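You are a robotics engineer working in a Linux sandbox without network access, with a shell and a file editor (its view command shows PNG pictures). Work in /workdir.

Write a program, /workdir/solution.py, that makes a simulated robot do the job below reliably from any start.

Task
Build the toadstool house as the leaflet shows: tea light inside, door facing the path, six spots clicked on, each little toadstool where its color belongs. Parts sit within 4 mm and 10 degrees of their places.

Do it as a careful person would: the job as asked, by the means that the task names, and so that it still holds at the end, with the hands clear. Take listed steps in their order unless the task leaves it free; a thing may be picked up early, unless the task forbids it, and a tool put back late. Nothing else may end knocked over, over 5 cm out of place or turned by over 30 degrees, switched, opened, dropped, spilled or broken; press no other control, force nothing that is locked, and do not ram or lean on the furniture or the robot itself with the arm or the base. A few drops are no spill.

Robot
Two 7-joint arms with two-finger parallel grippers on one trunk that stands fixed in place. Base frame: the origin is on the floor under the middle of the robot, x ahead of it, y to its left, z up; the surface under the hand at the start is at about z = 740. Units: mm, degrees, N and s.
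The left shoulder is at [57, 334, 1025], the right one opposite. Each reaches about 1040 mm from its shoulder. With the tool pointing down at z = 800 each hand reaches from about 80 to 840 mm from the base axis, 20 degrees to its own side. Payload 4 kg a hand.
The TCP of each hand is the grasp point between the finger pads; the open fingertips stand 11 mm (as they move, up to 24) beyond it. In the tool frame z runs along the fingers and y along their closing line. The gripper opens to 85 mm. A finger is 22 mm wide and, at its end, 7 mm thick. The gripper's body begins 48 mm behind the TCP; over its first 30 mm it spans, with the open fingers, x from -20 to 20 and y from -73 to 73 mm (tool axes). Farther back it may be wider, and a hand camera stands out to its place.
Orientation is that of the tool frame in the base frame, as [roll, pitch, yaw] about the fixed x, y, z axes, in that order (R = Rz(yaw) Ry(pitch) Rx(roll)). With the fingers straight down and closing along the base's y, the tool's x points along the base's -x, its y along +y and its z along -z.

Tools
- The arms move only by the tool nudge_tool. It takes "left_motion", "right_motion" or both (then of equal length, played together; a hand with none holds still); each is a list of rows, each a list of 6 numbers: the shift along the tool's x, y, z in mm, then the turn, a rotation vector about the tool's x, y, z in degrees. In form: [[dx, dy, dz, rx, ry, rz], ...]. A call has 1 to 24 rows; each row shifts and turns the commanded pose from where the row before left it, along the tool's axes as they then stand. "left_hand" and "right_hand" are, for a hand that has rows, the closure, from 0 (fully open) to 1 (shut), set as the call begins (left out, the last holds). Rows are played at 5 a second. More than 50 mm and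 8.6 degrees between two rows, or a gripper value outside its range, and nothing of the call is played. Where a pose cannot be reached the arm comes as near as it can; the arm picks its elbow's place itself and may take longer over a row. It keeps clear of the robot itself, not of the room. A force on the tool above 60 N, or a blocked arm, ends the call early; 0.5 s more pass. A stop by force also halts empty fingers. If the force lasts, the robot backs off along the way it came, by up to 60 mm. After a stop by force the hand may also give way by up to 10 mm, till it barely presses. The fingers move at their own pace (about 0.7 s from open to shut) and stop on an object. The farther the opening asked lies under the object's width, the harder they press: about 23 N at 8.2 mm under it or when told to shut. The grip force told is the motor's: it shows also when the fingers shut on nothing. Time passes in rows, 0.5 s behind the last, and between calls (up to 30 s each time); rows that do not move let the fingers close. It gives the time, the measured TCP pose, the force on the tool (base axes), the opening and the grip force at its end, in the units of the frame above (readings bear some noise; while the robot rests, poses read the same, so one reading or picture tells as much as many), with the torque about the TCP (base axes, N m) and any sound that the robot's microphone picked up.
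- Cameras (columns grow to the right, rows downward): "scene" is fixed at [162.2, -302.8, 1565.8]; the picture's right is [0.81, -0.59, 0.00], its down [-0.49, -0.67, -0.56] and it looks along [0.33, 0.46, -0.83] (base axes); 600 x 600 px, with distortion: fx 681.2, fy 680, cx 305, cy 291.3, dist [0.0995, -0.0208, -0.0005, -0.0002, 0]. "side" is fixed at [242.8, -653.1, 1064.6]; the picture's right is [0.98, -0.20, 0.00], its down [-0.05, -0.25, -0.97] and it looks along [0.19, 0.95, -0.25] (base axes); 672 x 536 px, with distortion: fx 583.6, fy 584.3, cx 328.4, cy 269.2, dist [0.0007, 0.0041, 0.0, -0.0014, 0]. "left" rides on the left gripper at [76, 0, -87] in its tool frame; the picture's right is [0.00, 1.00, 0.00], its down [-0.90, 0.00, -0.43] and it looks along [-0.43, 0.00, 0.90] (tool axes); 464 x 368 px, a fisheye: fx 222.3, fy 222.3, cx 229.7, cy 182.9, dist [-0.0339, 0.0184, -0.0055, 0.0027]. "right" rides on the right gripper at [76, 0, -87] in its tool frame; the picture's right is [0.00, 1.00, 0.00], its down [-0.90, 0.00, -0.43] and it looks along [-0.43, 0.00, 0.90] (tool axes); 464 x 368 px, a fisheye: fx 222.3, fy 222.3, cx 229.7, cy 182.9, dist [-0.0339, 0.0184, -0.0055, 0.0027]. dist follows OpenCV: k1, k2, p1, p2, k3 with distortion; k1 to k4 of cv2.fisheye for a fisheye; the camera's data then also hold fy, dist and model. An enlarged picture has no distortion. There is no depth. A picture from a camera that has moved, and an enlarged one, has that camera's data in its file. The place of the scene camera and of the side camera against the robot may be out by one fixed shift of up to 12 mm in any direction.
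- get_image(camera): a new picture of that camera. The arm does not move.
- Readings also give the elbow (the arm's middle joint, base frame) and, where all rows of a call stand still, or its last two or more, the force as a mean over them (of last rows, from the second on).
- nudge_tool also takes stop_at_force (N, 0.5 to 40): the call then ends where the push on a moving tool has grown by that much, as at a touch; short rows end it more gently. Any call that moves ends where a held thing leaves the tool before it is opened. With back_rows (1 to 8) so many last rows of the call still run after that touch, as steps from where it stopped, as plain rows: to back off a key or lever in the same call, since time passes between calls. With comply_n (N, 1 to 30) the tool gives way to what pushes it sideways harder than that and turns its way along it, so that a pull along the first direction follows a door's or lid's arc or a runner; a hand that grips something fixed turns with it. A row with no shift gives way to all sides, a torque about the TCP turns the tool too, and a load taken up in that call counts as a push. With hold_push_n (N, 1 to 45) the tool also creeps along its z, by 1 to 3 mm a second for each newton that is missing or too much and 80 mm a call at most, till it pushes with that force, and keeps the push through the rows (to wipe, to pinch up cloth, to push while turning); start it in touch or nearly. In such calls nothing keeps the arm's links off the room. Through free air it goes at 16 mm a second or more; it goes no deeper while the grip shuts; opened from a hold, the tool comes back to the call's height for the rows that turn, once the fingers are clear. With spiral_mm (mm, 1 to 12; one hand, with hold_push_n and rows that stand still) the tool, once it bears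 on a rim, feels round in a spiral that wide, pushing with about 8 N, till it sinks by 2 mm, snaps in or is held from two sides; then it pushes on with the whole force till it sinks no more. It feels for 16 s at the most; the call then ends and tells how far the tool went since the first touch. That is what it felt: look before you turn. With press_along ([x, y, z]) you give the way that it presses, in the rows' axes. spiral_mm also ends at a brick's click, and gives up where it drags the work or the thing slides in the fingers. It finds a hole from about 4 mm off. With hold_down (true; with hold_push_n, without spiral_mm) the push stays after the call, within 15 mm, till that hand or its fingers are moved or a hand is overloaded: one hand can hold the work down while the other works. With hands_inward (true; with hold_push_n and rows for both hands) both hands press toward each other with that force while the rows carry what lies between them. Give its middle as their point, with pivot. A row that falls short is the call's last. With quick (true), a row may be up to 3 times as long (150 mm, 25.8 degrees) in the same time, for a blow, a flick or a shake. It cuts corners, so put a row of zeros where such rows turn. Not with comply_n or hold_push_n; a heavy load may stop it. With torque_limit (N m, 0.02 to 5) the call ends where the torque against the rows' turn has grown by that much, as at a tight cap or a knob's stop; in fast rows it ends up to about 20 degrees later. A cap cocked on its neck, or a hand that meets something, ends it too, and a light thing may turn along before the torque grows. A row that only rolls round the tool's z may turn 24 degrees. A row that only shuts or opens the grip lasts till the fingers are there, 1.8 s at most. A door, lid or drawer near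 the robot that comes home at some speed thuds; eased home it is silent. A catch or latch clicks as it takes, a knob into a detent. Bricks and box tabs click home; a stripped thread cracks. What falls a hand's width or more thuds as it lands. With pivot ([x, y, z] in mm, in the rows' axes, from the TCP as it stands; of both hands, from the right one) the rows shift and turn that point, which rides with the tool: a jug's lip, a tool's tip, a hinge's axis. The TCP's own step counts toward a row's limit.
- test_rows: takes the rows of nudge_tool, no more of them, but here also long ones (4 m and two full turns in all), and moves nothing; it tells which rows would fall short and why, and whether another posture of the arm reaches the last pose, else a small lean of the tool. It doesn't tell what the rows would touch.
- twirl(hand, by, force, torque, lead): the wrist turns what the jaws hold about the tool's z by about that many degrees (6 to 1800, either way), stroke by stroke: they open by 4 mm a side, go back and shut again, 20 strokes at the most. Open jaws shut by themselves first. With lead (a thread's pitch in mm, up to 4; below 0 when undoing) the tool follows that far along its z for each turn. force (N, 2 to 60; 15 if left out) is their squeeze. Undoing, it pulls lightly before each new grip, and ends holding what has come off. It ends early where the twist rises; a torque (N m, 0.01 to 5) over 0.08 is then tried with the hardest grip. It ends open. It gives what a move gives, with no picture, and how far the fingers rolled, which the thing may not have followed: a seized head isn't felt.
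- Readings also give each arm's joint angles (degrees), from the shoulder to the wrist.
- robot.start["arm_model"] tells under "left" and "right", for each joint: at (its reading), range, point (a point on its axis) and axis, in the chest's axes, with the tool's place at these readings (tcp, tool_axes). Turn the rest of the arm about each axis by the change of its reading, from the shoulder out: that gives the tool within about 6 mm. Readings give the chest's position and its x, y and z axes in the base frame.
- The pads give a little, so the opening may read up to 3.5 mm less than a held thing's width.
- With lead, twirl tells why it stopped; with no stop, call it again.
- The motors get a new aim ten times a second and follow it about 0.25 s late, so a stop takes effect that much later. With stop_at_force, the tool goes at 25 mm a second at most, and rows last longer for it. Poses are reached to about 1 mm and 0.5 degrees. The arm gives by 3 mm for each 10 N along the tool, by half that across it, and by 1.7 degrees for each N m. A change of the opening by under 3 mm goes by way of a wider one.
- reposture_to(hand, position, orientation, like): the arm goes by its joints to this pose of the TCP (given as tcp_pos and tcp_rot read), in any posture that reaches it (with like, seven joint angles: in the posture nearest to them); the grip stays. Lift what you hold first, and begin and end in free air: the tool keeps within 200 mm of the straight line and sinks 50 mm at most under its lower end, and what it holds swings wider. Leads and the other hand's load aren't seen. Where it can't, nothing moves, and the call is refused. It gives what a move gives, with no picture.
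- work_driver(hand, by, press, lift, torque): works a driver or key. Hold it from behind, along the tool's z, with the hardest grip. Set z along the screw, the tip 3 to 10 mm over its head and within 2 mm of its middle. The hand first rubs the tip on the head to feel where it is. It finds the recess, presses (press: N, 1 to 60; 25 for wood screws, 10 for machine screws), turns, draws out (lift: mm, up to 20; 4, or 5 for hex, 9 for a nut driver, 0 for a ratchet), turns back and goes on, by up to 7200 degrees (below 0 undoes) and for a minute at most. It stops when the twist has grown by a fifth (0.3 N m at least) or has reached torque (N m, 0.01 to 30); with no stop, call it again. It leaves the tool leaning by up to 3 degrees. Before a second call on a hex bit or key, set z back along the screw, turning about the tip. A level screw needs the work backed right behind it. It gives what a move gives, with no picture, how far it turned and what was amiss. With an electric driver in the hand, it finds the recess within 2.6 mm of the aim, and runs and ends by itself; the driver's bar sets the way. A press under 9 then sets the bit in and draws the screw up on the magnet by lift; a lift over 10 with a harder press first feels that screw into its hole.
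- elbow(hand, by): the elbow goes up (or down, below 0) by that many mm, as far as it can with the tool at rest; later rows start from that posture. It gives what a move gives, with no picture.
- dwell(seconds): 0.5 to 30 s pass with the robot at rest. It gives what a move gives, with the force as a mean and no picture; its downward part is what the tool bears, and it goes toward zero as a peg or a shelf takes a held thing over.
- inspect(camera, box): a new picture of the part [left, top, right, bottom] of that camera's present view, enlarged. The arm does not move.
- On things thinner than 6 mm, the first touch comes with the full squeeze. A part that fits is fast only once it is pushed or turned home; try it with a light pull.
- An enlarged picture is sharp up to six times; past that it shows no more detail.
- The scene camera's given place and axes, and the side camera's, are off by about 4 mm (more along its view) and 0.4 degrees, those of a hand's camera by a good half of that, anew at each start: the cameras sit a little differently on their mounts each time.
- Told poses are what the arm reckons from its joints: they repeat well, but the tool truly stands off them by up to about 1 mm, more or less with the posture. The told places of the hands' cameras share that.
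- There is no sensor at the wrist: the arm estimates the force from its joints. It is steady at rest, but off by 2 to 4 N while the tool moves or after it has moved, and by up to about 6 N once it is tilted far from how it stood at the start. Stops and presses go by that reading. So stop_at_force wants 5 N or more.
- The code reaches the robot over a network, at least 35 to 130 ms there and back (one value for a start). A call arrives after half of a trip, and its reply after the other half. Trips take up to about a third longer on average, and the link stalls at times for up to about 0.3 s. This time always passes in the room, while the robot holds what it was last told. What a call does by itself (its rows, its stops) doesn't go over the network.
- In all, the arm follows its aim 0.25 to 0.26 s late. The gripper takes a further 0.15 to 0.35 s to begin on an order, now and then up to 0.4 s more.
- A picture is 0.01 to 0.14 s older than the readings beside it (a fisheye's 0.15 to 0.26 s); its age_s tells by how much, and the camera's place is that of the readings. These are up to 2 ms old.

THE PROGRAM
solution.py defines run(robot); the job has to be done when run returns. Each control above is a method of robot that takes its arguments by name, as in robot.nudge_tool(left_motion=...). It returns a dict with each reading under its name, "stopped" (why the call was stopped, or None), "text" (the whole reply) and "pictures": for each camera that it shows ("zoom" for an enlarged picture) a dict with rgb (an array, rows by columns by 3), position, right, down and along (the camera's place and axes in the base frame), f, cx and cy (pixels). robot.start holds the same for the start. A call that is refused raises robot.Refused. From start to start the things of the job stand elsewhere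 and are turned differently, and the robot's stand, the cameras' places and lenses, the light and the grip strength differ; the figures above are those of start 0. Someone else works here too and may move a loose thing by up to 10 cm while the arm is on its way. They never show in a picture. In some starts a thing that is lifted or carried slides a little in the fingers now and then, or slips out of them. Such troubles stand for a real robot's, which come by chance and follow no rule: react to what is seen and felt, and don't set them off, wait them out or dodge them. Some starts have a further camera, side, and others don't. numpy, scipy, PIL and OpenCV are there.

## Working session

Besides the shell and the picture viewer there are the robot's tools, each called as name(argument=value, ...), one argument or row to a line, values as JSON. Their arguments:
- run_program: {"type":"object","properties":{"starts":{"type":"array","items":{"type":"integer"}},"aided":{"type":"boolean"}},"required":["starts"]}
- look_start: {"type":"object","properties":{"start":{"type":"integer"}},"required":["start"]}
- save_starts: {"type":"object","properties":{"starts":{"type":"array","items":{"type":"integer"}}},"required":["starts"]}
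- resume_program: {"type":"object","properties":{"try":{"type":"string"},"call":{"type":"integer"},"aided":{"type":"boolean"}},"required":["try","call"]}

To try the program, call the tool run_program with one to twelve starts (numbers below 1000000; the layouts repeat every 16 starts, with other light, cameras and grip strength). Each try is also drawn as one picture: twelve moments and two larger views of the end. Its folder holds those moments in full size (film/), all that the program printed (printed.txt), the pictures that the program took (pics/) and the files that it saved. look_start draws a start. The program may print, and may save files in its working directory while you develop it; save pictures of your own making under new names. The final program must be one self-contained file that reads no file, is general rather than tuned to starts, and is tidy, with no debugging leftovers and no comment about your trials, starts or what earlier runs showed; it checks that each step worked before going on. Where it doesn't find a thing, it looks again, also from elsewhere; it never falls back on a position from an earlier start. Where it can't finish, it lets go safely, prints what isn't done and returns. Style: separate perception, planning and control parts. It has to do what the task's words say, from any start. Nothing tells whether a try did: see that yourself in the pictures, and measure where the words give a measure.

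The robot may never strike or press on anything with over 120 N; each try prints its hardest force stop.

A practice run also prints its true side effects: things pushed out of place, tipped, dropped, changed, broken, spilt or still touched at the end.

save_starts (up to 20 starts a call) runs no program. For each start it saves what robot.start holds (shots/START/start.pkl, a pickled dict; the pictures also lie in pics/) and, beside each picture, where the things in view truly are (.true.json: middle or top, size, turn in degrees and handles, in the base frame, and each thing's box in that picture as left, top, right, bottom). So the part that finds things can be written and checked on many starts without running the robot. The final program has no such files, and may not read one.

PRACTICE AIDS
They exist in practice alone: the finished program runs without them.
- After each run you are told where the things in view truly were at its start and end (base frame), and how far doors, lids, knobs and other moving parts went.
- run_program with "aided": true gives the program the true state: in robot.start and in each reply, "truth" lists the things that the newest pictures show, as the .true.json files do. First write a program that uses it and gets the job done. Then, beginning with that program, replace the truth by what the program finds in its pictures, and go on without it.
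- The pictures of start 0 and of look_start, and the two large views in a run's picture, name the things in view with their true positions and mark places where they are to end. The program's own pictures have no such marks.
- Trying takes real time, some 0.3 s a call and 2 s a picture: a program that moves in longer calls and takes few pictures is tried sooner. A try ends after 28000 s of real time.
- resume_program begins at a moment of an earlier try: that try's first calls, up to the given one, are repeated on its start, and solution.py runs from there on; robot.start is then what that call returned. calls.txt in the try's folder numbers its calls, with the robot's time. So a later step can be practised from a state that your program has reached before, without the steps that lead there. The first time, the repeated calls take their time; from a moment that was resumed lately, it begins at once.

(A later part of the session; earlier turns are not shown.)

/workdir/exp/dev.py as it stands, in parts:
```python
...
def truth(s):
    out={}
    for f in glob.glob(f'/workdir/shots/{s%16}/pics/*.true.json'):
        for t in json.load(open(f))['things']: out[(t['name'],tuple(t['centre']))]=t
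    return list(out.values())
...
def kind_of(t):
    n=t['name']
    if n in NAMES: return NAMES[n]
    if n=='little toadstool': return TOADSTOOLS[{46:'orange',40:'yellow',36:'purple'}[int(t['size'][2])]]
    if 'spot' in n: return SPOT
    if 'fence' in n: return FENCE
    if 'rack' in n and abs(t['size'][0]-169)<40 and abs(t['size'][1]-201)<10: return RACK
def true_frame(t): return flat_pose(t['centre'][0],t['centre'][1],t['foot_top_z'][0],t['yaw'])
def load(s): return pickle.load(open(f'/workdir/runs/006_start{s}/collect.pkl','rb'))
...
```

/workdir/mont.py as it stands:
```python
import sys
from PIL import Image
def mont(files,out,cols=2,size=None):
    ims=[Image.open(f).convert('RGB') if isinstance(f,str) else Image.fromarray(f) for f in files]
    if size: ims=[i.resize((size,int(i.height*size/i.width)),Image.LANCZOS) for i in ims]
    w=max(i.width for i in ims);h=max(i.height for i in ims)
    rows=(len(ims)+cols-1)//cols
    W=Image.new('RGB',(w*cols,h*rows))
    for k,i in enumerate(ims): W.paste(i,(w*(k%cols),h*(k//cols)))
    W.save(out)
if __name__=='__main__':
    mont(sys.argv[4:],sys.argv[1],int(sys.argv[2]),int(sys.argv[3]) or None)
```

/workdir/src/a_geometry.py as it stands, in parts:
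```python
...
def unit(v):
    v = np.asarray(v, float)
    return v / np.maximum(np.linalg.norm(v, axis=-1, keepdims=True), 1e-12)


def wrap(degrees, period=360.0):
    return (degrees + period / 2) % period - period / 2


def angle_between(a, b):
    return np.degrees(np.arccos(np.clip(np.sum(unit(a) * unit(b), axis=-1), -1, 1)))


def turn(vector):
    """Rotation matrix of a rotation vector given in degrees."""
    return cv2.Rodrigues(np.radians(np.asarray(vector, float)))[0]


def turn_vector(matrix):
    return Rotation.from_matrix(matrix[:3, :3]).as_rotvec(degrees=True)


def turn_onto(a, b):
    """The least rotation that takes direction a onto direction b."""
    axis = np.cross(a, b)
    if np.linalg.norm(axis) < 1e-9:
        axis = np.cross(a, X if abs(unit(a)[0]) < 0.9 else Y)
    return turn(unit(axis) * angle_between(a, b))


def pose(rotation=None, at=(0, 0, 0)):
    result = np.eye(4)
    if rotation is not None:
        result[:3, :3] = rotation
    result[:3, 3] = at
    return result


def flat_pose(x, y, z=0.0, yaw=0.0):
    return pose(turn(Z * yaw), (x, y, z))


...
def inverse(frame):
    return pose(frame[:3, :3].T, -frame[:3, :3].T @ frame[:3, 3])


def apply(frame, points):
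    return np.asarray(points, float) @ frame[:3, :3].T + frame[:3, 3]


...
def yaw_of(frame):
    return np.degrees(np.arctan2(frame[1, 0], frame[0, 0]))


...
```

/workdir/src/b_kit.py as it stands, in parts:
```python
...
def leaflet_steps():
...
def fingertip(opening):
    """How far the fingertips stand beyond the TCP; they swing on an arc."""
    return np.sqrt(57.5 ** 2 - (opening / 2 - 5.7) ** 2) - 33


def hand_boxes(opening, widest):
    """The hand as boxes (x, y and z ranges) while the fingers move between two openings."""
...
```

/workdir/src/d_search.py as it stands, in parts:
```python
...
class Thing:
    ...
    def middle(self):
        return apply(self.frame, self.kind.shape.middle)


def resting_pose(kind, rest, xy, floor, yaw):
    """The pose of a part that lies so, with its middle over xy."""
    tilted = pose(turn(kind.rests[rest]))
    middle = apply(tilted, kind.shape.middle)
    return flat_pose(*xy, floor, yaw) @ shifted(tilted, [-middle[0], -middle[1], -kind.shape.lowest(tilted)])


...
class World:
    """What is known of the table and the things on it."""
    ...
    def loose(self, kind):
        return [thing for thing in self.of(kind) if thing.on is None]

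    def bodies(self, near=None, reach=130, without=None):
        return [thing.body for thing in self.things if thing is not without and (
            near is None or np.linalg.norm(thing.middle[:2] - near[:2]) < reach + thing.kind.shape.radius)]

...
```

```bash
cd /workdir; cat > src/e_plan.py <<'E'
# =============================================================================
# Planning: reach, room, grasps and paths
# =============================================================================

UPPER_ARM, FOREARM, WRIST_TO_TCP = 421.0, 314.0, 309.5
DOWN = np.diag([1.0, -1.0, -1.0])       # fingers down, the camera on the far side
CRUISE = 70.0                           # least height over the table on longer ways


def orientation(heading, lean=(0, 0)):
    """The hand with its camera side toward the heading, then leant by a level rotation vector."""
    return turn((*lean, 0)) @ turn(Z * heading) @ DOWN


def heading_and_lean(frame):
    lean = turn_vector(turn_onto(-Z, frame[:3, 2]))
    return yaw_of(turn(-lean) @ frame[:3, :3]), lean[:2]


def posture(shoulder, hands):
    """With the elbow up: the distance from shoulder to wrist, the wrist's bend and its roll."""
    along, camera_side = hands[..., :3, 2], hands[..., :3, 0]
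    to_wrist = hands[..., :3, 3] - WRIST_TO_TCP * along - shoulder
    distance = np.linalg.norm(to_wrist, axis=-1, keepdims=True)
    line = to_wrist / distance
    ahead = (UPPER_ARM ** 2 - FOREARM ** 2 + distance ** 2) / (2 * distance)
    elbow = ahead * line + np.sqrt((UPPER_ARM ** 2 - ahead ** 2).clip(0)) * unit(Z - line * line[..., 2:])
    forearm = unit(to_wrist - elbow)
    outer = unit(forearm - along * np.sum(forearm * along, -1, keepdims=True))
    side = np.where(np.sum(outer * np.cross(along, np.cross(line, Z)), -1) > 0, -1, 1)
    outer = outer * side[..., None]
    roll = np.arctan2(-np.sum(np.cross(outer, camera_side) * along, -1), np.sum(outer * camera_side, -1))
    return distance[..., 0], side * angle_between(forearm, along), np.degrees(roll)


def reach_cost(shoulder, hands):
    """How awkward these poses are for an arm; infinite where it cannot take them."""
    distance, bend, roll = posture(shoulder, hands)
    wrist = hands[..., :3, 3] - WRIST_TO_TCP * hands[..., :3, 2]
    cost = (0.2 * (distance - 660).clip(0) + 0.1 * (380 - distance).clip(0) + 0.25 * (22 - bend).clip(0)
            + 0.02 * np.abs(roll) + 0.2 * (np.abs(roll) - 115).clip(0)
            + 0.03 * (-np.sign(shoulder[1]) * wrist[..., 1]).clip(0))
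    able = (distance < 724) & (distance > 230) & (np.abs(bend) < 108) & (np.abs(roll) < 160) & (wrist[..., 0] > 170)
    return np.where(able, cost, np.inf)


def straight_path(shoulder, start, goal, mm=40.0, degrees=8.0):
    """Poses along a straight line; the hand turns the way that keeps its roll in range."""
    def unwound(hand):
        heading, lean = heading_and_lean(hand)
        outward = hand[:3, 3] - WRIST_TO_TCP * hand[:3, 2] - shoulder
        expected = np.degrees(np.arctan2(outward[1], outward[0])) + posture(shoulder, hand)[2]
        return np.r_[hand[:3, 3], expected + wrap(heading - expected), lean]

    first, last = unwound(start), unwound(goal)
    if np.linalg.norm(turn_vector(inverse(start) @ goal)) < 15:
        last[3] = first[3] + wrap(last[3] - first[3])
    change = last - first
    turning = np.hypot(change[3], np.linalg.norm(change[4:]))
    steps = int(max(np.linalg.norm(change[:3]) / mm, turning / degrees)) + 1
    return [pose(orientation(v[3], v[4:]), v[:3]) for v in np.linspace(first, last, steps + 1)]


@functools.lru_cache(128)
def hand_points(opening, widest):
    """Points that cover the hand, and how much room each wants under it."""
    points, room = [], []
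    for box in hand_boxes(opening, widest):
        pad = box[2][1] > fingertip(opening) - 10
        spacing = 3 if pad else 6 if box[2][1] > -70 else 12
        axes = [np.linspace(low, high, int((high - low) / spacing) + 2) for low, high in box]
        grid = np.stack(np.meshgrid(*axes, indexing="ij"), -1)
        shell = np.ones(grid.shape[:3], bool)
        shell[1:-1, 1:-1, 1:-1] = False
        points.append(grid[shell])
        room.append(np.full(shell.sum(), 1.1 if pad else 4.0))
    return np.vstack(points), np.concatenate(room)


class Obstacles:
    """The height of everything on the table, mm by mm, grown sideways by three margins."""
    MARGINS = (1, 3, 8)

    def __init__(self, world, without=None):
        self.table = world.table
        heights = np.kron(world.clutter + world.table, np.ones((int(MAP_STEP),) * 2)).astype(np.float32)
        self.limit = np.array(heights.shape) - 1
        for shape, frame in world.bodies(without=without):
            points = apply(frame, shape.skin).astype(np.float32)
            np.maximum.at(heights, self.cells(points), points[:, 2])
        self.layers = {margin: cv2.dilate(heights, cv2.getStructuringElement(cv2.MORPH_ELLIPSE, (2 * margin + 1,) * 2))
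                       for margin in self.MARGINS}

    def cells(self, points):
        cells = np.clip((points[..., :2] - FIELD[0] + 0.5).astype(int), 0, self.limit)
        return cells[..., 0], cells[..., 1]

    def lift_needed(self, hands, points, room, margin):
        """By how much each pose must rise for the points (hand frame) to have their room."""
        placed = points @ np.swapaxes(hands[..., :3, :3], -1, -2) + hands[..., None, :3, 3]
        return np.max(self.layers[margin][self.cells(placed)] + room - placed[..., 2], axis=-1)

    def free_places(self, radius):
        """Places on the bare table, 20 mm apart, and the room around each."""
        room = ndimage.distance_transform_edt(np.pad(np.abs(self.layers[1][::4, ::4] - self.table) < 0.5, 1))
        room = 4 * room[1:-1:5, 1:-1:5]
        cells = np.argwhere(room > radius)
        return FIELD[0] + 20.0 * cells, room[tuple(cells.T)]

    def path(self, shoulder, start, goal, points):
        """A way over the obstacles for the hand and its load (points in the hand's frame)."""
        hands = np.array(straight_path(shoulder, start, goal, 12, 4))
        lifts = self.lift_needed(hands, points, 12, 8).clip(0)
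        lowest = (points @ hands[:, 2, :3].T).min(0) + hands[:, 2, 3]
        from_ends = np.minimum(*[np.linalg.norm(hands[:, :2, 3] - end[:2, 3], axis=1) for end in (start, goal)])
        lifts = np.maximum(lifts, (self.table + CRUISE - lowest) * (from_ends > 20))
        heights = hands[:, 2, 3] + ndimage.maximum_filter1d(lifts, 5)
        hands[:, 2, 3] = np.minimum(np.maximum.accumulate(heights), np.maximum.accumulate(heights[::-1])[::-1])
        return [start, hands[0], *hands, hands[-1], goal]


@dataclass
class Grasp:
    hand: np.ndarray            # the hand's pose in the part's frame
    centre: np.ndarray          # the point between the pads, in the part's frame
    width: float
    cost: float = 0.0


@functools.lru_cache(None)
def grasps_of(kind):
    result = []
    tilts = [0, *[sign * tilt for tilt in (10, 20, *range(30, 181, 15)) for sign in (1, -1)]]
    for grip, tilt, flip in itertools.product(kind.grips, tilts, (1,) if kind.symmetry % 2 == 0 else (1, -1)):
        if not grip.tilts[0] <= tilt <= grip.tilts[1]:
            continue
        rotation = turn(grip.across * tilt) @ np.c_[np.cross(flip * grip.across, -Z), flip * grip.across, -Z]
        for aside, share in itertools.product((0, 5, -5), (1, 0.75, 0.5, 0.3)):
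            tcp = grip.centre - rotation @ (aside, 0, fingertip(grip.width) - share * grip.depth)
            cost = grip.cost + 1.2 * abs(aside) + 30 * (1 - share) ** 2 + 8 * (1 - share)
            result.append(Grasp(pose(rotation, tcp), np.array(grip.centre), grip.width, cost))
    return result


def equivalents(kind, frame):
    """The poses in which a part looks the same as in this one."""
    return np.array([frame @ flat_pose(0, 0, 0, 360 * k / kind.symmetry) for k in range(kind.symmetry)])


@dataclass
class Transfer:
    """One arm takes a part from one pose to another with one grasp."""
    arm: object
    grasp: Grasp
    start: np.ndarray           # the part's poses, turned to suit the grasp
    goal: np.ndarray
    opening: float              # of the fingers, on the way down and on letting go
    release: float
    cost: float


TAKING = ((16, 8, 0), (16, 3, 3), (9, 3, 8), (8, 1, 22), (5, 1, 35))     # extra opening, margin, cost
LEAVING = ((6, 8, 0), (6, 3, 3), (5, 1, 14))
HOVER = 60.0


def pose_costs(arm, hands, per_degree):
    """What speaks against an arm's gripping in these poses, whatever stands around."""
    tilt = angle_between(hands[:, :3, 2], -Z)
    raised = hands.copy()
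    raised[:, 2, 3] += HOVER + 20
    cost = per_degree * tilt + 0.004 * tilt ** 2 + np.maximum(reach_cost(arm.shoulder, hands),
                                                              reach_cost(arm.shoulder, raised))
    for refused in arm.refused:
        cost[(np.linalg.norm(hands[:, :3, 3] - refused[:3, 3], axis=1) < 40)
             & (np.einsum("nij,ij->n", hands[:, :3, :3], refused[:3, :3]) > 2.9)] = np.inf
    return np.where((tilt < 68) & (np.abs(hands[:, 2, 1]) < 0.2), cost, np.inf)


def room_costs(obstacles, hands, wanted, width, choices):
    """For each wanted pose the cost of the best opening that has room there, and that opening."""
    costs, openings = np.full(len(hands), np.inf), np.zeros(len(hands))
    for extra, margin, cost in choices[::-1]:
        free = np.zeros(len(hands), bool)
        free[wanted] = obstacles.lift_needed(hands[wanted], *hand_points(width, width + extra), margin) <= 0
        costs[free], openings[free], wanted = cost, width + extra, free
    return costs, openings


def plan_transfer(arms, obstacles, kind, frame, goals, limit=170.0):
    """The cheapest way to take a part from its pose to one of the goals, or None."""
    starts = equivalents(kind, frame)
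    options, by_rotation = [], {}
    for arm, grasp in itertools.product(arms, grasps_of(kind)):
        key = arm, grasp.hand[:3, :3].tobytes()
        if key not in by_rotation:
            picks = starts @ grasp.hand
            swing = np.degrees(np.arccos(((np.einsum("nij,ij->n", picks[:, :3, :3], arm.hand[:3, :3]) - 1) / 2).clip(-1, 1)))
            by_rotation[key] = (pose_costs(arm, picks, 0.15) + 0.02 * swing + (5 if arm.parked else 0),
                                pose_costs(arm, goals @ grasp.hand, 0.3))
        taking, leaving = by_rotation[key]
        options.append((grasp.cost + taking.min() + leaving.min(), arm, grasp, taking, leaving))
    best = None
    for bound, arm, grasp, taking, leaving in sorted(options, key=lambda option: option[0]):
        if bound >= limit:
            break
        room, releases = room_costs(obstacles, goals @ grasp.hand, leaving - leaving.min() < limit - bound,
                                    grasp.width, LEAVING)
        leaving = leaving + room
        room, openings = room_costs(obstacles, starts @ grasp.hand, grasp.cost + taking + leaving.min() < limit,
                                    grasp.width, TAKING)
        swing = angle_between((starts @ grasp.hand)[:, None, :3, 0], (goals @ grasp.hand)[None, :, :3, 0])
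        total = grasp.cost + (taking + room)[:, None] + leaving + 0.02 * swing
        i, j = np.unravel_index(total.argmin(), total.shape)
        if total[i, j] < limit:
            best = Transfer(arm, grasp, starts[i], goals[j], openings[i], releases[j], total[i, j])
            limit = best.cost - 2
    return best


def plan_set_down(arms, obstacles, thing, rest, toward, apart=0.0):
    """A transfer to a free place on the table, where the part will lie so and be handy for the goal."""
    kind = thing.kind
    places, room = obstacles.free_places(kind.shape.radius + 16)
    taker, placer = [min(arms, key=lambda arm: np.linalg.norm(arm.shoulder[:2] - at[:2])) for at in (thing.middle, toward)]
    away = np.linalg.norm(places - thing.middle[:2], axis=1)
    merit = np.minimum(room, 80) - 0.04 * away - 1000 * (away < apart)
    for arm in (taker, placer):
        distance = np.linalg.norm(places - arm.shoulder[:2], axis=1)
        merit -= 0.3 * (distance - 600).clip(0) + 0.2 * (420 - distance).clip(0)
    plans = []
    for _ in range(min(4, len(places))):
        place = places[merit.argmax()]
        merit[np.linalg.norm(places - place, axis=1) < 70] -= 1000
        goals = np.array([resting_pose(kind, rest, place, obstacles.table, yaw) for yaw in range(0, 360, 15)])
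        plans.append(plan_transfer(arms, obstacles, kind, thing.frame, goals))
        if plans[-1] and plans[-1].cost < 60:
            break
    return min(filter(None, plans), key=lambda plan: plan.cost, default=None)


def viewpoint(arm, point, distance, headings, leans=(0, 10, 20, 30, 40), sideways=0, off_axis=15):
    """A pose in reach from which the hand's camera looks down on a point, or None."""
    outward = unit(np.r_[point[:2] - arm.shoulder[:2], 0])
    sight = distance * np.array([-np.sin(np.radians(off_axis)), 0, np.cos(np.radians(off_axis))])
    hands, costs = [], []
    for lean, (k, heading) in itertools.product(leans, enumerate(headings)):
        rotation = orientation(heading, (lean * np.cross(outward, Z) + sideways * outward)[:2])
        hands.append(pose(rotation, point - rotation @ (arm.lens.mount[:3, 3] + sight)))
        costs.append(reach_cost(arm.shoulder, hands[-1]) + 1.5 * lean + 3 * k)
    return hands[np.argmin(costs)] if np.isfinite(min(costs)) else None
E
cat > exp/plantest.py <<'E'
exec(open('/workdir/exp/dev.py').read())
class A:
    def __init__(s,side):
        s.side=side; s.shoulder=np.array([57,334 if side=='left' else -334,1025.]); s.hand=pose(DOWN,[330,s.shoulder[1]*1.6,1050]); s.parked=True; s.refused=[]
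arms=[A('left'),A('right')]
KINDS={k.name:k for k in (BASE,RACK,*PARTS)}
def get(s):
    W=World(740)
    try:
        W.table,W.clutter,T=pickle.load(open(f'/tmp/world{s}.pkl','rb')); assert s in (0,5,10); W.things=[Thing(KINDS[n],f,r) for n,f,r in T]
    except Exception:
        T=truth(s); W.clutter[:22]=-1; W.clutter[:,:65]=58
        for t in T:
            k=kind_of(t); W.things.append(Thing(k,true_frame(t)) if t['tilt']<1 else Thing(k,resting_pose(k,2 if s==6 else 1,t['centre'][:2],740,t['yaw']),2 if s==6 else 1))
        fs=W.of(FENCE)
        if len(fs)==2: W.things.append(Thing(RACK,flat_pose(*np.mean([f.frame[:2,3] for f in fs],0),740,yaw_of(fs[0].frame))@flat_pose(0,-9.7)))
    return W
def desc(p):
    if p is None: return 'NONE'
    a,b=p.start@p.grasp.hand,p.goal@p.grasp.hand
    return '%s%.0f(w%.0f g%.0f t%.0f/%.0f o%.0f)'%(p.arm.side[0].upper(),p.cost,p.grasp.width,p.grasp.cost,angle_between(a[:3,2],-Z),angle_between(b[:3,2],-Z),p.opening-p.grasp.width)
for s in map(int,sys.argv[1:]):
    W=get(s); out=[]; t0=time.time()
    for st in leaflet_steps():
        anchor=W.of(st.onto)[0]; goal=anchor.frame@st.seat
        if not W.loose(st.kind): W.things.append(Thing(st.kind,goal,on=anchor)); continue
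        th=W.loose(st.kind)[0]; o=st.kind.name[:4]+':'
        for n in range(3):
            ob=Obstacles(W,th); p=plan_transfer(arms,ob,st.kind,th.frame,equivalents(st.kind,goal),100); o+=desc(p)
            if p: break
            for rest in range(th.rest+1):
                p=plan_set_down(arms,ob,th,rest,goal[:3,3])
                if p: break
            o+='>'+desc(p)+'>'
            if not p: break
            th.frame,th.rest=p.goal,rest
        th.frame=goal; th.on=anchor; out.append(o)
    print(s,'%.0fs'%(time.time()-t0),' '.join(out),flush=True)
E
export OMP_NUM_THREADS=1 OPENBLAS_NUM_THREADS=1; python3 exp/plantest.py 0 5 > /tmp/o1 2>&1 & python3 exp/plantest.py 10 9 > /tmp/o2 2>&1; wait; cat /tmp/o1 /tmp/o2
```

```text
0 2s tea :L8(w38 g0 t0/0 o16) wall:L15(w5 g0 t0/0 o16) wind:L28(w12 g0 t10/10 o16) wind:L22(w12 g0 t0/0 o16) door:L25(w12 g0 t0/0 o16) roof:L6(w26 g0 t0/0 o16) spot:L15(w19 g0 t0/0 o16) spot:L10(w19 g0 t0/0 o16) spot:L15(w19 g0 t0/0 o16) spot:L21(w19 g0 t0/0 o16) spot:L16(w19 g0 t0/0 o16) spot:L17(w19 g6 t0/0 o16) chim:L11(w24 g0 t0/0 o16) purp:L10(w25 g0 t0/0 o16) yell:L8(w27 g0 t0/0 o16) oran:L11(w31 g0 t0/0 o16) fenc:L20(w6 g0 t10/10 o16) fenc:R16(w6 g0 t10/10 o16)
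5 8s tea :L6(w38 g0 t0/0 o16) wall:L18(w5 g0 t0/0 o16) wind:L39(w12 g0 t0/0 o16) wind:NONE>L76(w12 g0 t30/60 o16)>L24(w12 g0 t0/0 o16) door:L30(w12 g0 t0/0 o16) roof:L6(w26 g0 t0/0 o16) spot:NONE>NONE> spot:R24(w19 g0 t0/0 o16) spot:L18(w19 g0 t0/0 o16) spot:L13(w19 g0 t0/0 o16) spot:L17(w19 g0 t0/0 o16) spot:L20(w19 g6 t0/0 o16) chim:L19(w24 g0 t10/10 o16) purp:L8(w25 g0 t0/0 o16) yell:L9(w27 g0 t0/0 o16) oran:R10(w31 g0 t0/0 o16) fenc:R24(w6 g0 t10/10 o16) fenc:L20(w6 g0 t10/10 o16)
10 7s tea :L6(w38 g0 t0/0 o16) wall:L8(w5 g0 t0/0 o16) wind:NONE>R14(w23 g8 t0/0 o16)>NONE>R69(w23 g8 t30/60 o16)>L25(w12 g0 t0/0 o16) wind:L21(w12 g0 t0/0 o16) door:L25(w12 g0 t0/0 o16) roof:L6(w26 g0 t0/0 o16) spot:R13(w19 g0 t0/0 o16) spot:R23(w19 g0 t0/0 o16) spot:L17(w19 g0 t0/0 o16) spot:L26(w19 g0 t0/0 o16) spot:L15(w19 g0 t0/0 o16) spot:L47(w19 g10 t10/10 o16) chim:L18(w24 g0 t20/20 o16) purp:L9(w25 g0 t0/0 o16) yell:NONE>L34(w27 g0 t13/13 o16)>NONE>L40(w27 g4 t17/31 o16)>R49(w27 g0 t29/45 o16) oran:L14(w31 g0 t0/0 o16) fenc:L19(w6 g0 t10/10 o16) fenc:R19(w6 g0 t10/10 o16)
9 2s tea :L11(w38 g0 t0/0 o16) wall:L17(w5 g0 t10/10 o16) wind:L29(w12 g0 t0/0 o16) wind:NONE>L66(w23 g14 t45/45 o16)>L24(w12 g0 t0/0 o16) door:L24(w12 g0 t0/0 o16) roof:L12(w26 g0 t10/10 o16) spot:L23(w19 g0 t0/0 o16) spot:L44(w19 g10 t10/10 o16) spot:L32(w19 g10 t10/10 o16) chim:L13(w24 g0 t10/10 o16) purp:L24(w25 g0 t20/20 o16) yell:L18(w27 g0 t0/0 o16) oran:L50(w31 g0 t45/45 o16) fenc:L19(w6 g0 t10/10 o16) fenc:L27(w6 g0 t20/20 o16)
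```

```bash
cd /workdir && ls -la . src exp && cat src/a_geometry.py
```

```text
.:
total 48
drwxr-xr-x  8 agent agent 4096 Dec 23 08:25 .
drwxr-xr-x 22 root  root  4096 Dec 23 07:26 ..
drwxr-xr-x  2 agent agent 4096 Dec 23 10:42 exp
-rw-r--r--  1 agent agent  578 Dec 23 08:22 mont.py
drwxr-xr-x  2 agent agent 4096 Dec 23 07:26 pics
drwxr-xr-x 20 agent agent 4096 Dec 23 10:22 runs
drwxr-xr-x 18 agent agent 4096 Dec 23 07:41 shots
-rw-r--r--  1 agent agent 5889 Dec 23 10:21 solution.py
drwxr-xr-x  2 agent agent 4096 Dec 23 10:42 src
drwxr-xr-x  3 agent agent 4096 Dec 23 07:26 start0

exp:
total 22800
drwxr-xr-x 2 agent agent     4096 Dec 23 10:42 .
drwxr-xr-x 8 agent agent     4096 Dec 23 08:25 ..
-rw-r--r-- 1 agent agent 23282229 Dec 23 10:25 cal.pkl
-rw-r--r-- 1 agent agent     1771 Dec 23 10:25 calfit.py
-rw-r--r-- 1 agent agent     1645 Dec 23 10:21 calib.py
-rw-r--r-- 1 agent agent     2388 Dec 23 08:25 collect.py
-rw-r--r-- 1 agent agent     3187 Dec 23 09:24 collect2.py
-rw-r--r-- 1 agent agent     2224 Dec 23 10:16 colours.py
-rw-r--r-- 1 agent agent     3455 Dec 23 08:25 core0.py
-rw-r--r-- 1 agent agent     3957 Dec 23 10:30 dev.py
-rw-r--r-- 1 agent agent     3630 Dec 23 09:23 fitcore.py
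-rw-r--r-- 1 agent agent     5520 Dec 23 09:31 m2.py
-rw-r--r-- 1 agent agent     2305 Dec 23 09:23 meas.py
-rw-r--r-- 1 agent agent     2038 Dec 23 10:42 plantest.py
-rw-r--r-- 1 agent agent     1339 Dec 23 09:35 survey.py

src:
total 72
drwxr-xr-x 2 agent agent  4096 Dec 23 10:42 .
drwxr-xr-x 8 agent agent  4096 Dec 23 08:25 ..
-rw-r--r-- 1 agent agent  7205 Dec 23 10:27 a_geometry.py
-rw-r--r-- 1 agent agent 10584 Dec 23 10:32 b_kit.py
-rw-r--r-- 1 agent agent 12388 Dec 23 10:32 c_edges.py
-rw-r--r-- 1 agent agent 11510 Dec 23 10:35 d_search.py
-rw-r--r-- 1 agent agent 13164 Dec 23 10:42 e_plan.py
"""Builds the toadstool house of the leaflet with a two-armed robot.

The file is laid out in parts: geometry, the kit and the hand as solid models,
perception (pictures -> poses), planning (poses -> grasps), control (grasps ->
motions) and the job itself.  Units are mm, degrees and N.
"""
import functools
import itertools
from dataclasses import dataclass, field

import cv2
import numpy as np
from scipy import ndimage, optimize
from scipy.spatial.transform import Rotation

# =============================================================================
# Geometry
# =============================================================================

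X, Y, Z = np.eye(3)


def unit(v):
    v = np.asarray(v, float)
    return v / np.maximum(np.linalg.norm(v, axis=-1, keepdims=True), 1e-12)


def wrap(degrees, period=360.0):
    return (degrees + period / 2) % period - period / 2


def angle_between(a, b):
    return np.degrees(np.arccos(np.clip(np.sum(unit(a) * unit(b), axis=-1), -1, 1)))


def turn(vector):
    """Rotation matrix of a rotation vector given in degrees."""
    return cv2.Rodrigues(np.radians(np.asarray(vector, float)))[0]


def turn_vector(matrix):
    return Rotation.from_matrix(matrix[:3, :3]).as_rotvec(degrees=True)


def turn_onto(a, b):
    """The least rotation that takes direction a onto direction b."""
    axis = np.cross(a, b)
    if np.linalg.norm(axis) < 1e-9:
        axis = np.cross(a, X if abs(unit(a)[0]) < 0.9 else Y)
    return turn(unit(axis) * angle_between(a, b))


def pose(rotation=None, at=(0, 0, 0)):
    result = np.eye(4)
    if rotation is not None:
        result[:3, :3] = rotation
    result[:3, 3] = at
    return result


def flat_pose(x, y, z=0.0, yaw=0.0):
    return pose(turn(Z * yaw), (x, y, z))


def small_motion(by):
    """The pose of three shifts and three turns."""
    return pose(turn(by[3:]), by[:3])


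def inverse(frame):
    return pose(frame[:3, :3].T, -frame[:3, :3].T @ frame[:3, 3])


def apply(frame, points):
    return np.asarray(points, float) @ frame[:3, :3].T + frame[:3, 3]


def shifted(frame, shift):
    return pose(frame[:3, :3], frame[:3, 3] + shift)


def turned_about(frame, vector, point):
    rotation = turn(vector)
    return pose(rotation, point - rotation @ point) @ frame


def yaw_of(frame):
    return np.degrees(np.arctan2(frame[1, 0], frame[0, 0]))


def lean_of(frame):
    return angle_between(frame[:3, 2], Z)


@dataclass
class Solid:
    """A body of one colour, given by a stack of rings (ring, corner, xyz)."""
    colour: str
    rings: np.ndarray
    smooth: bool = False        # rounded: only its outline shows, no creases

    def moved(self, frame):
        return Solid(self.colour, apply(frame, self.rings), self.smooth)


def lathe(colour, profile, at=(0, 0), sides=28, smooth=False):
    """A turned body; the profile (radius, height) runs outward, up and inward."""
    angles = np.arange(sides) * 2 * np.pi / sides
    return Solid(colour, np.array([np.c_[at[0] + r * np.cos(angles), at[1] + r * np.sin(angles),
                                         np.full(sides, z)] for r, z in profile]), smooth)


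def prism(colour, outline, low, high, bevel=0.0):
    """An upright body over a convex, anticlockwise outline, its top edge bevelled."""
    outline = np.asarray(outline, float)
    inward = unit(np.roll(outline, -1, 0) - outline) @ np.array([[0, 1], [-1, 0]])
    before = np.roll(inward, 1, 0)
    inset = outline + bevel * (inward + before) / (1 + np.sum(inward * before, 1, keepdims=True))
    middle = np.tile(outline.mean(0), (len(outline), 1))
    levels = [(middle, low), (outline, low), (outline, high - bevel)]
    levels += [(inset, high), (middle, high)] if bevel else [(middle, high)]
    return Solid(colour, np.array([np.c_[ring, np.full(len(ring), z)] for ring, z in levels]))


def block(colour, xs, ys, zs, bevel=0.0):
    corners = [(xs[0], ys[0]), (xs[1], ys[0]), (xs[1], ys[1]), (xs[0], ys[1])]
    return prism(colour, corners, zs[0], zs[1], bevel)


class Shape:
    """Solids joined into a mesh, with its edges and the faces on either side of them."""

    def __init__(self, solids):
        self.solids = list(solids)
        triangles, colours, ends, normals, smooth = [], [], [], [], []
        for solid in self.solids:
            a, b = solid.rings[:-1], np.roll(solid.rings[:-1], -1, 1)
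            d, c = solid.rings[1:], np.roll(solid.rings[1:], -1, 1)
            normal = unit(np.cross(c - a, d - b))
            triangles += [np.stack(t, 2).reshape(-1, 3, 3) for t in ((a, b, c), (a, c, d))]
            colours += [solid.colour] * (2 * a.size // 3)
            padded = np.concatenate([-normal[:1], normal, -normal[-1:]])
            ends += [np.stack([solid.rings, np.roll(solid.rings, -1, 1)], 2), np.stack([a, d], 2)]
            normals += [np.stack([padded[:-1], padded[1:]], 2),
                        np.stack([np.roll(normal, 1, 1), normal], 2)]
            smooth += [solid.smooth] * ((solid.rings.size + a.size) // 3)
        triangles = np.concatenate(triangles)
        areas = np.cross(triangles[:, 1] - triangles[:, 0], triangles[:, 2] - triangles[:, 0])
        real = np.linalg.norm(areas, axis=1) > 1e-6
        self.triangles, self.area_vectors = triangles[real], areas[real] / 2
        self.colours = np.array(colours)[real]
        ends = np.concatenate([e.reshape(-1, 2, 3) for e in ends])
        normals = np.concatenate([n.reshape(-1, 2, 3) for n in normals])
        real = np.linalg.norm(ends[:, 0] - ends[:, 1], axis=1) > 1e-6
        self.edges, self.edge_normals = ends[real], normals[real]
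        bend = angle_between(self.edge_normals[:, 0], self.edge_normals[:, 1])
        self.sharp = (bend > 37) & ~np.array(smooth)[real]
        self.corners = np.concatenate([s.rings.reshape(-1, 3) for s in self.solids])
        self.middle = (self.corners.min(0) + self.corners.max(0)) / 2
        self.radius = np.linalg.norm(self.corners - self.middle, axis=1).max()

    def skin(self):
        """Points that cover the surface, about 1.2 mm apart."""
        points = [self.corners]
        for a, b, c in self.triangles:
            steps = int(max(np.linalg.norm(b - a), np.linalg.norm(c - a), np.linalg.norm(c - b)) / 1.2) + 1
            u, v = np.triu_indices(steps + 1)
            points.append(a + np.outer(u, b - a) / steps + np.outer(steps - v, c - a) / steps)
        points = np.vstack(points)
        cells = np.round(points / [0.9, 0.9, 0.6]).astype(np.int64) @ [1, 10 ** 4, 10 ** 8]
        return points[np.unique(cells, return_index=True)[1]]

    def patches(self):
        """Equal shares of the surface: their middles, area vectors and colours."""
        count = 360
        run = np.cumsum(np.linalg.norm(self.area_vectors, axis=1))
        face = np.searchsorted(run, (np.arange(count) + 0.5) * run[-1] / count)
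        weights = np.random.default_rng(0).dirichlet((1, 1, 1), count)
        return (np.einsum("nk,nkj->nj", weights, self.triangles[face]),
                unit(self.area_vectors[face]) * run[-1] / count, self.colours[face])

    def lowest(self, frame):
        return apply(frame, self.corners)[:, 2].min()
```

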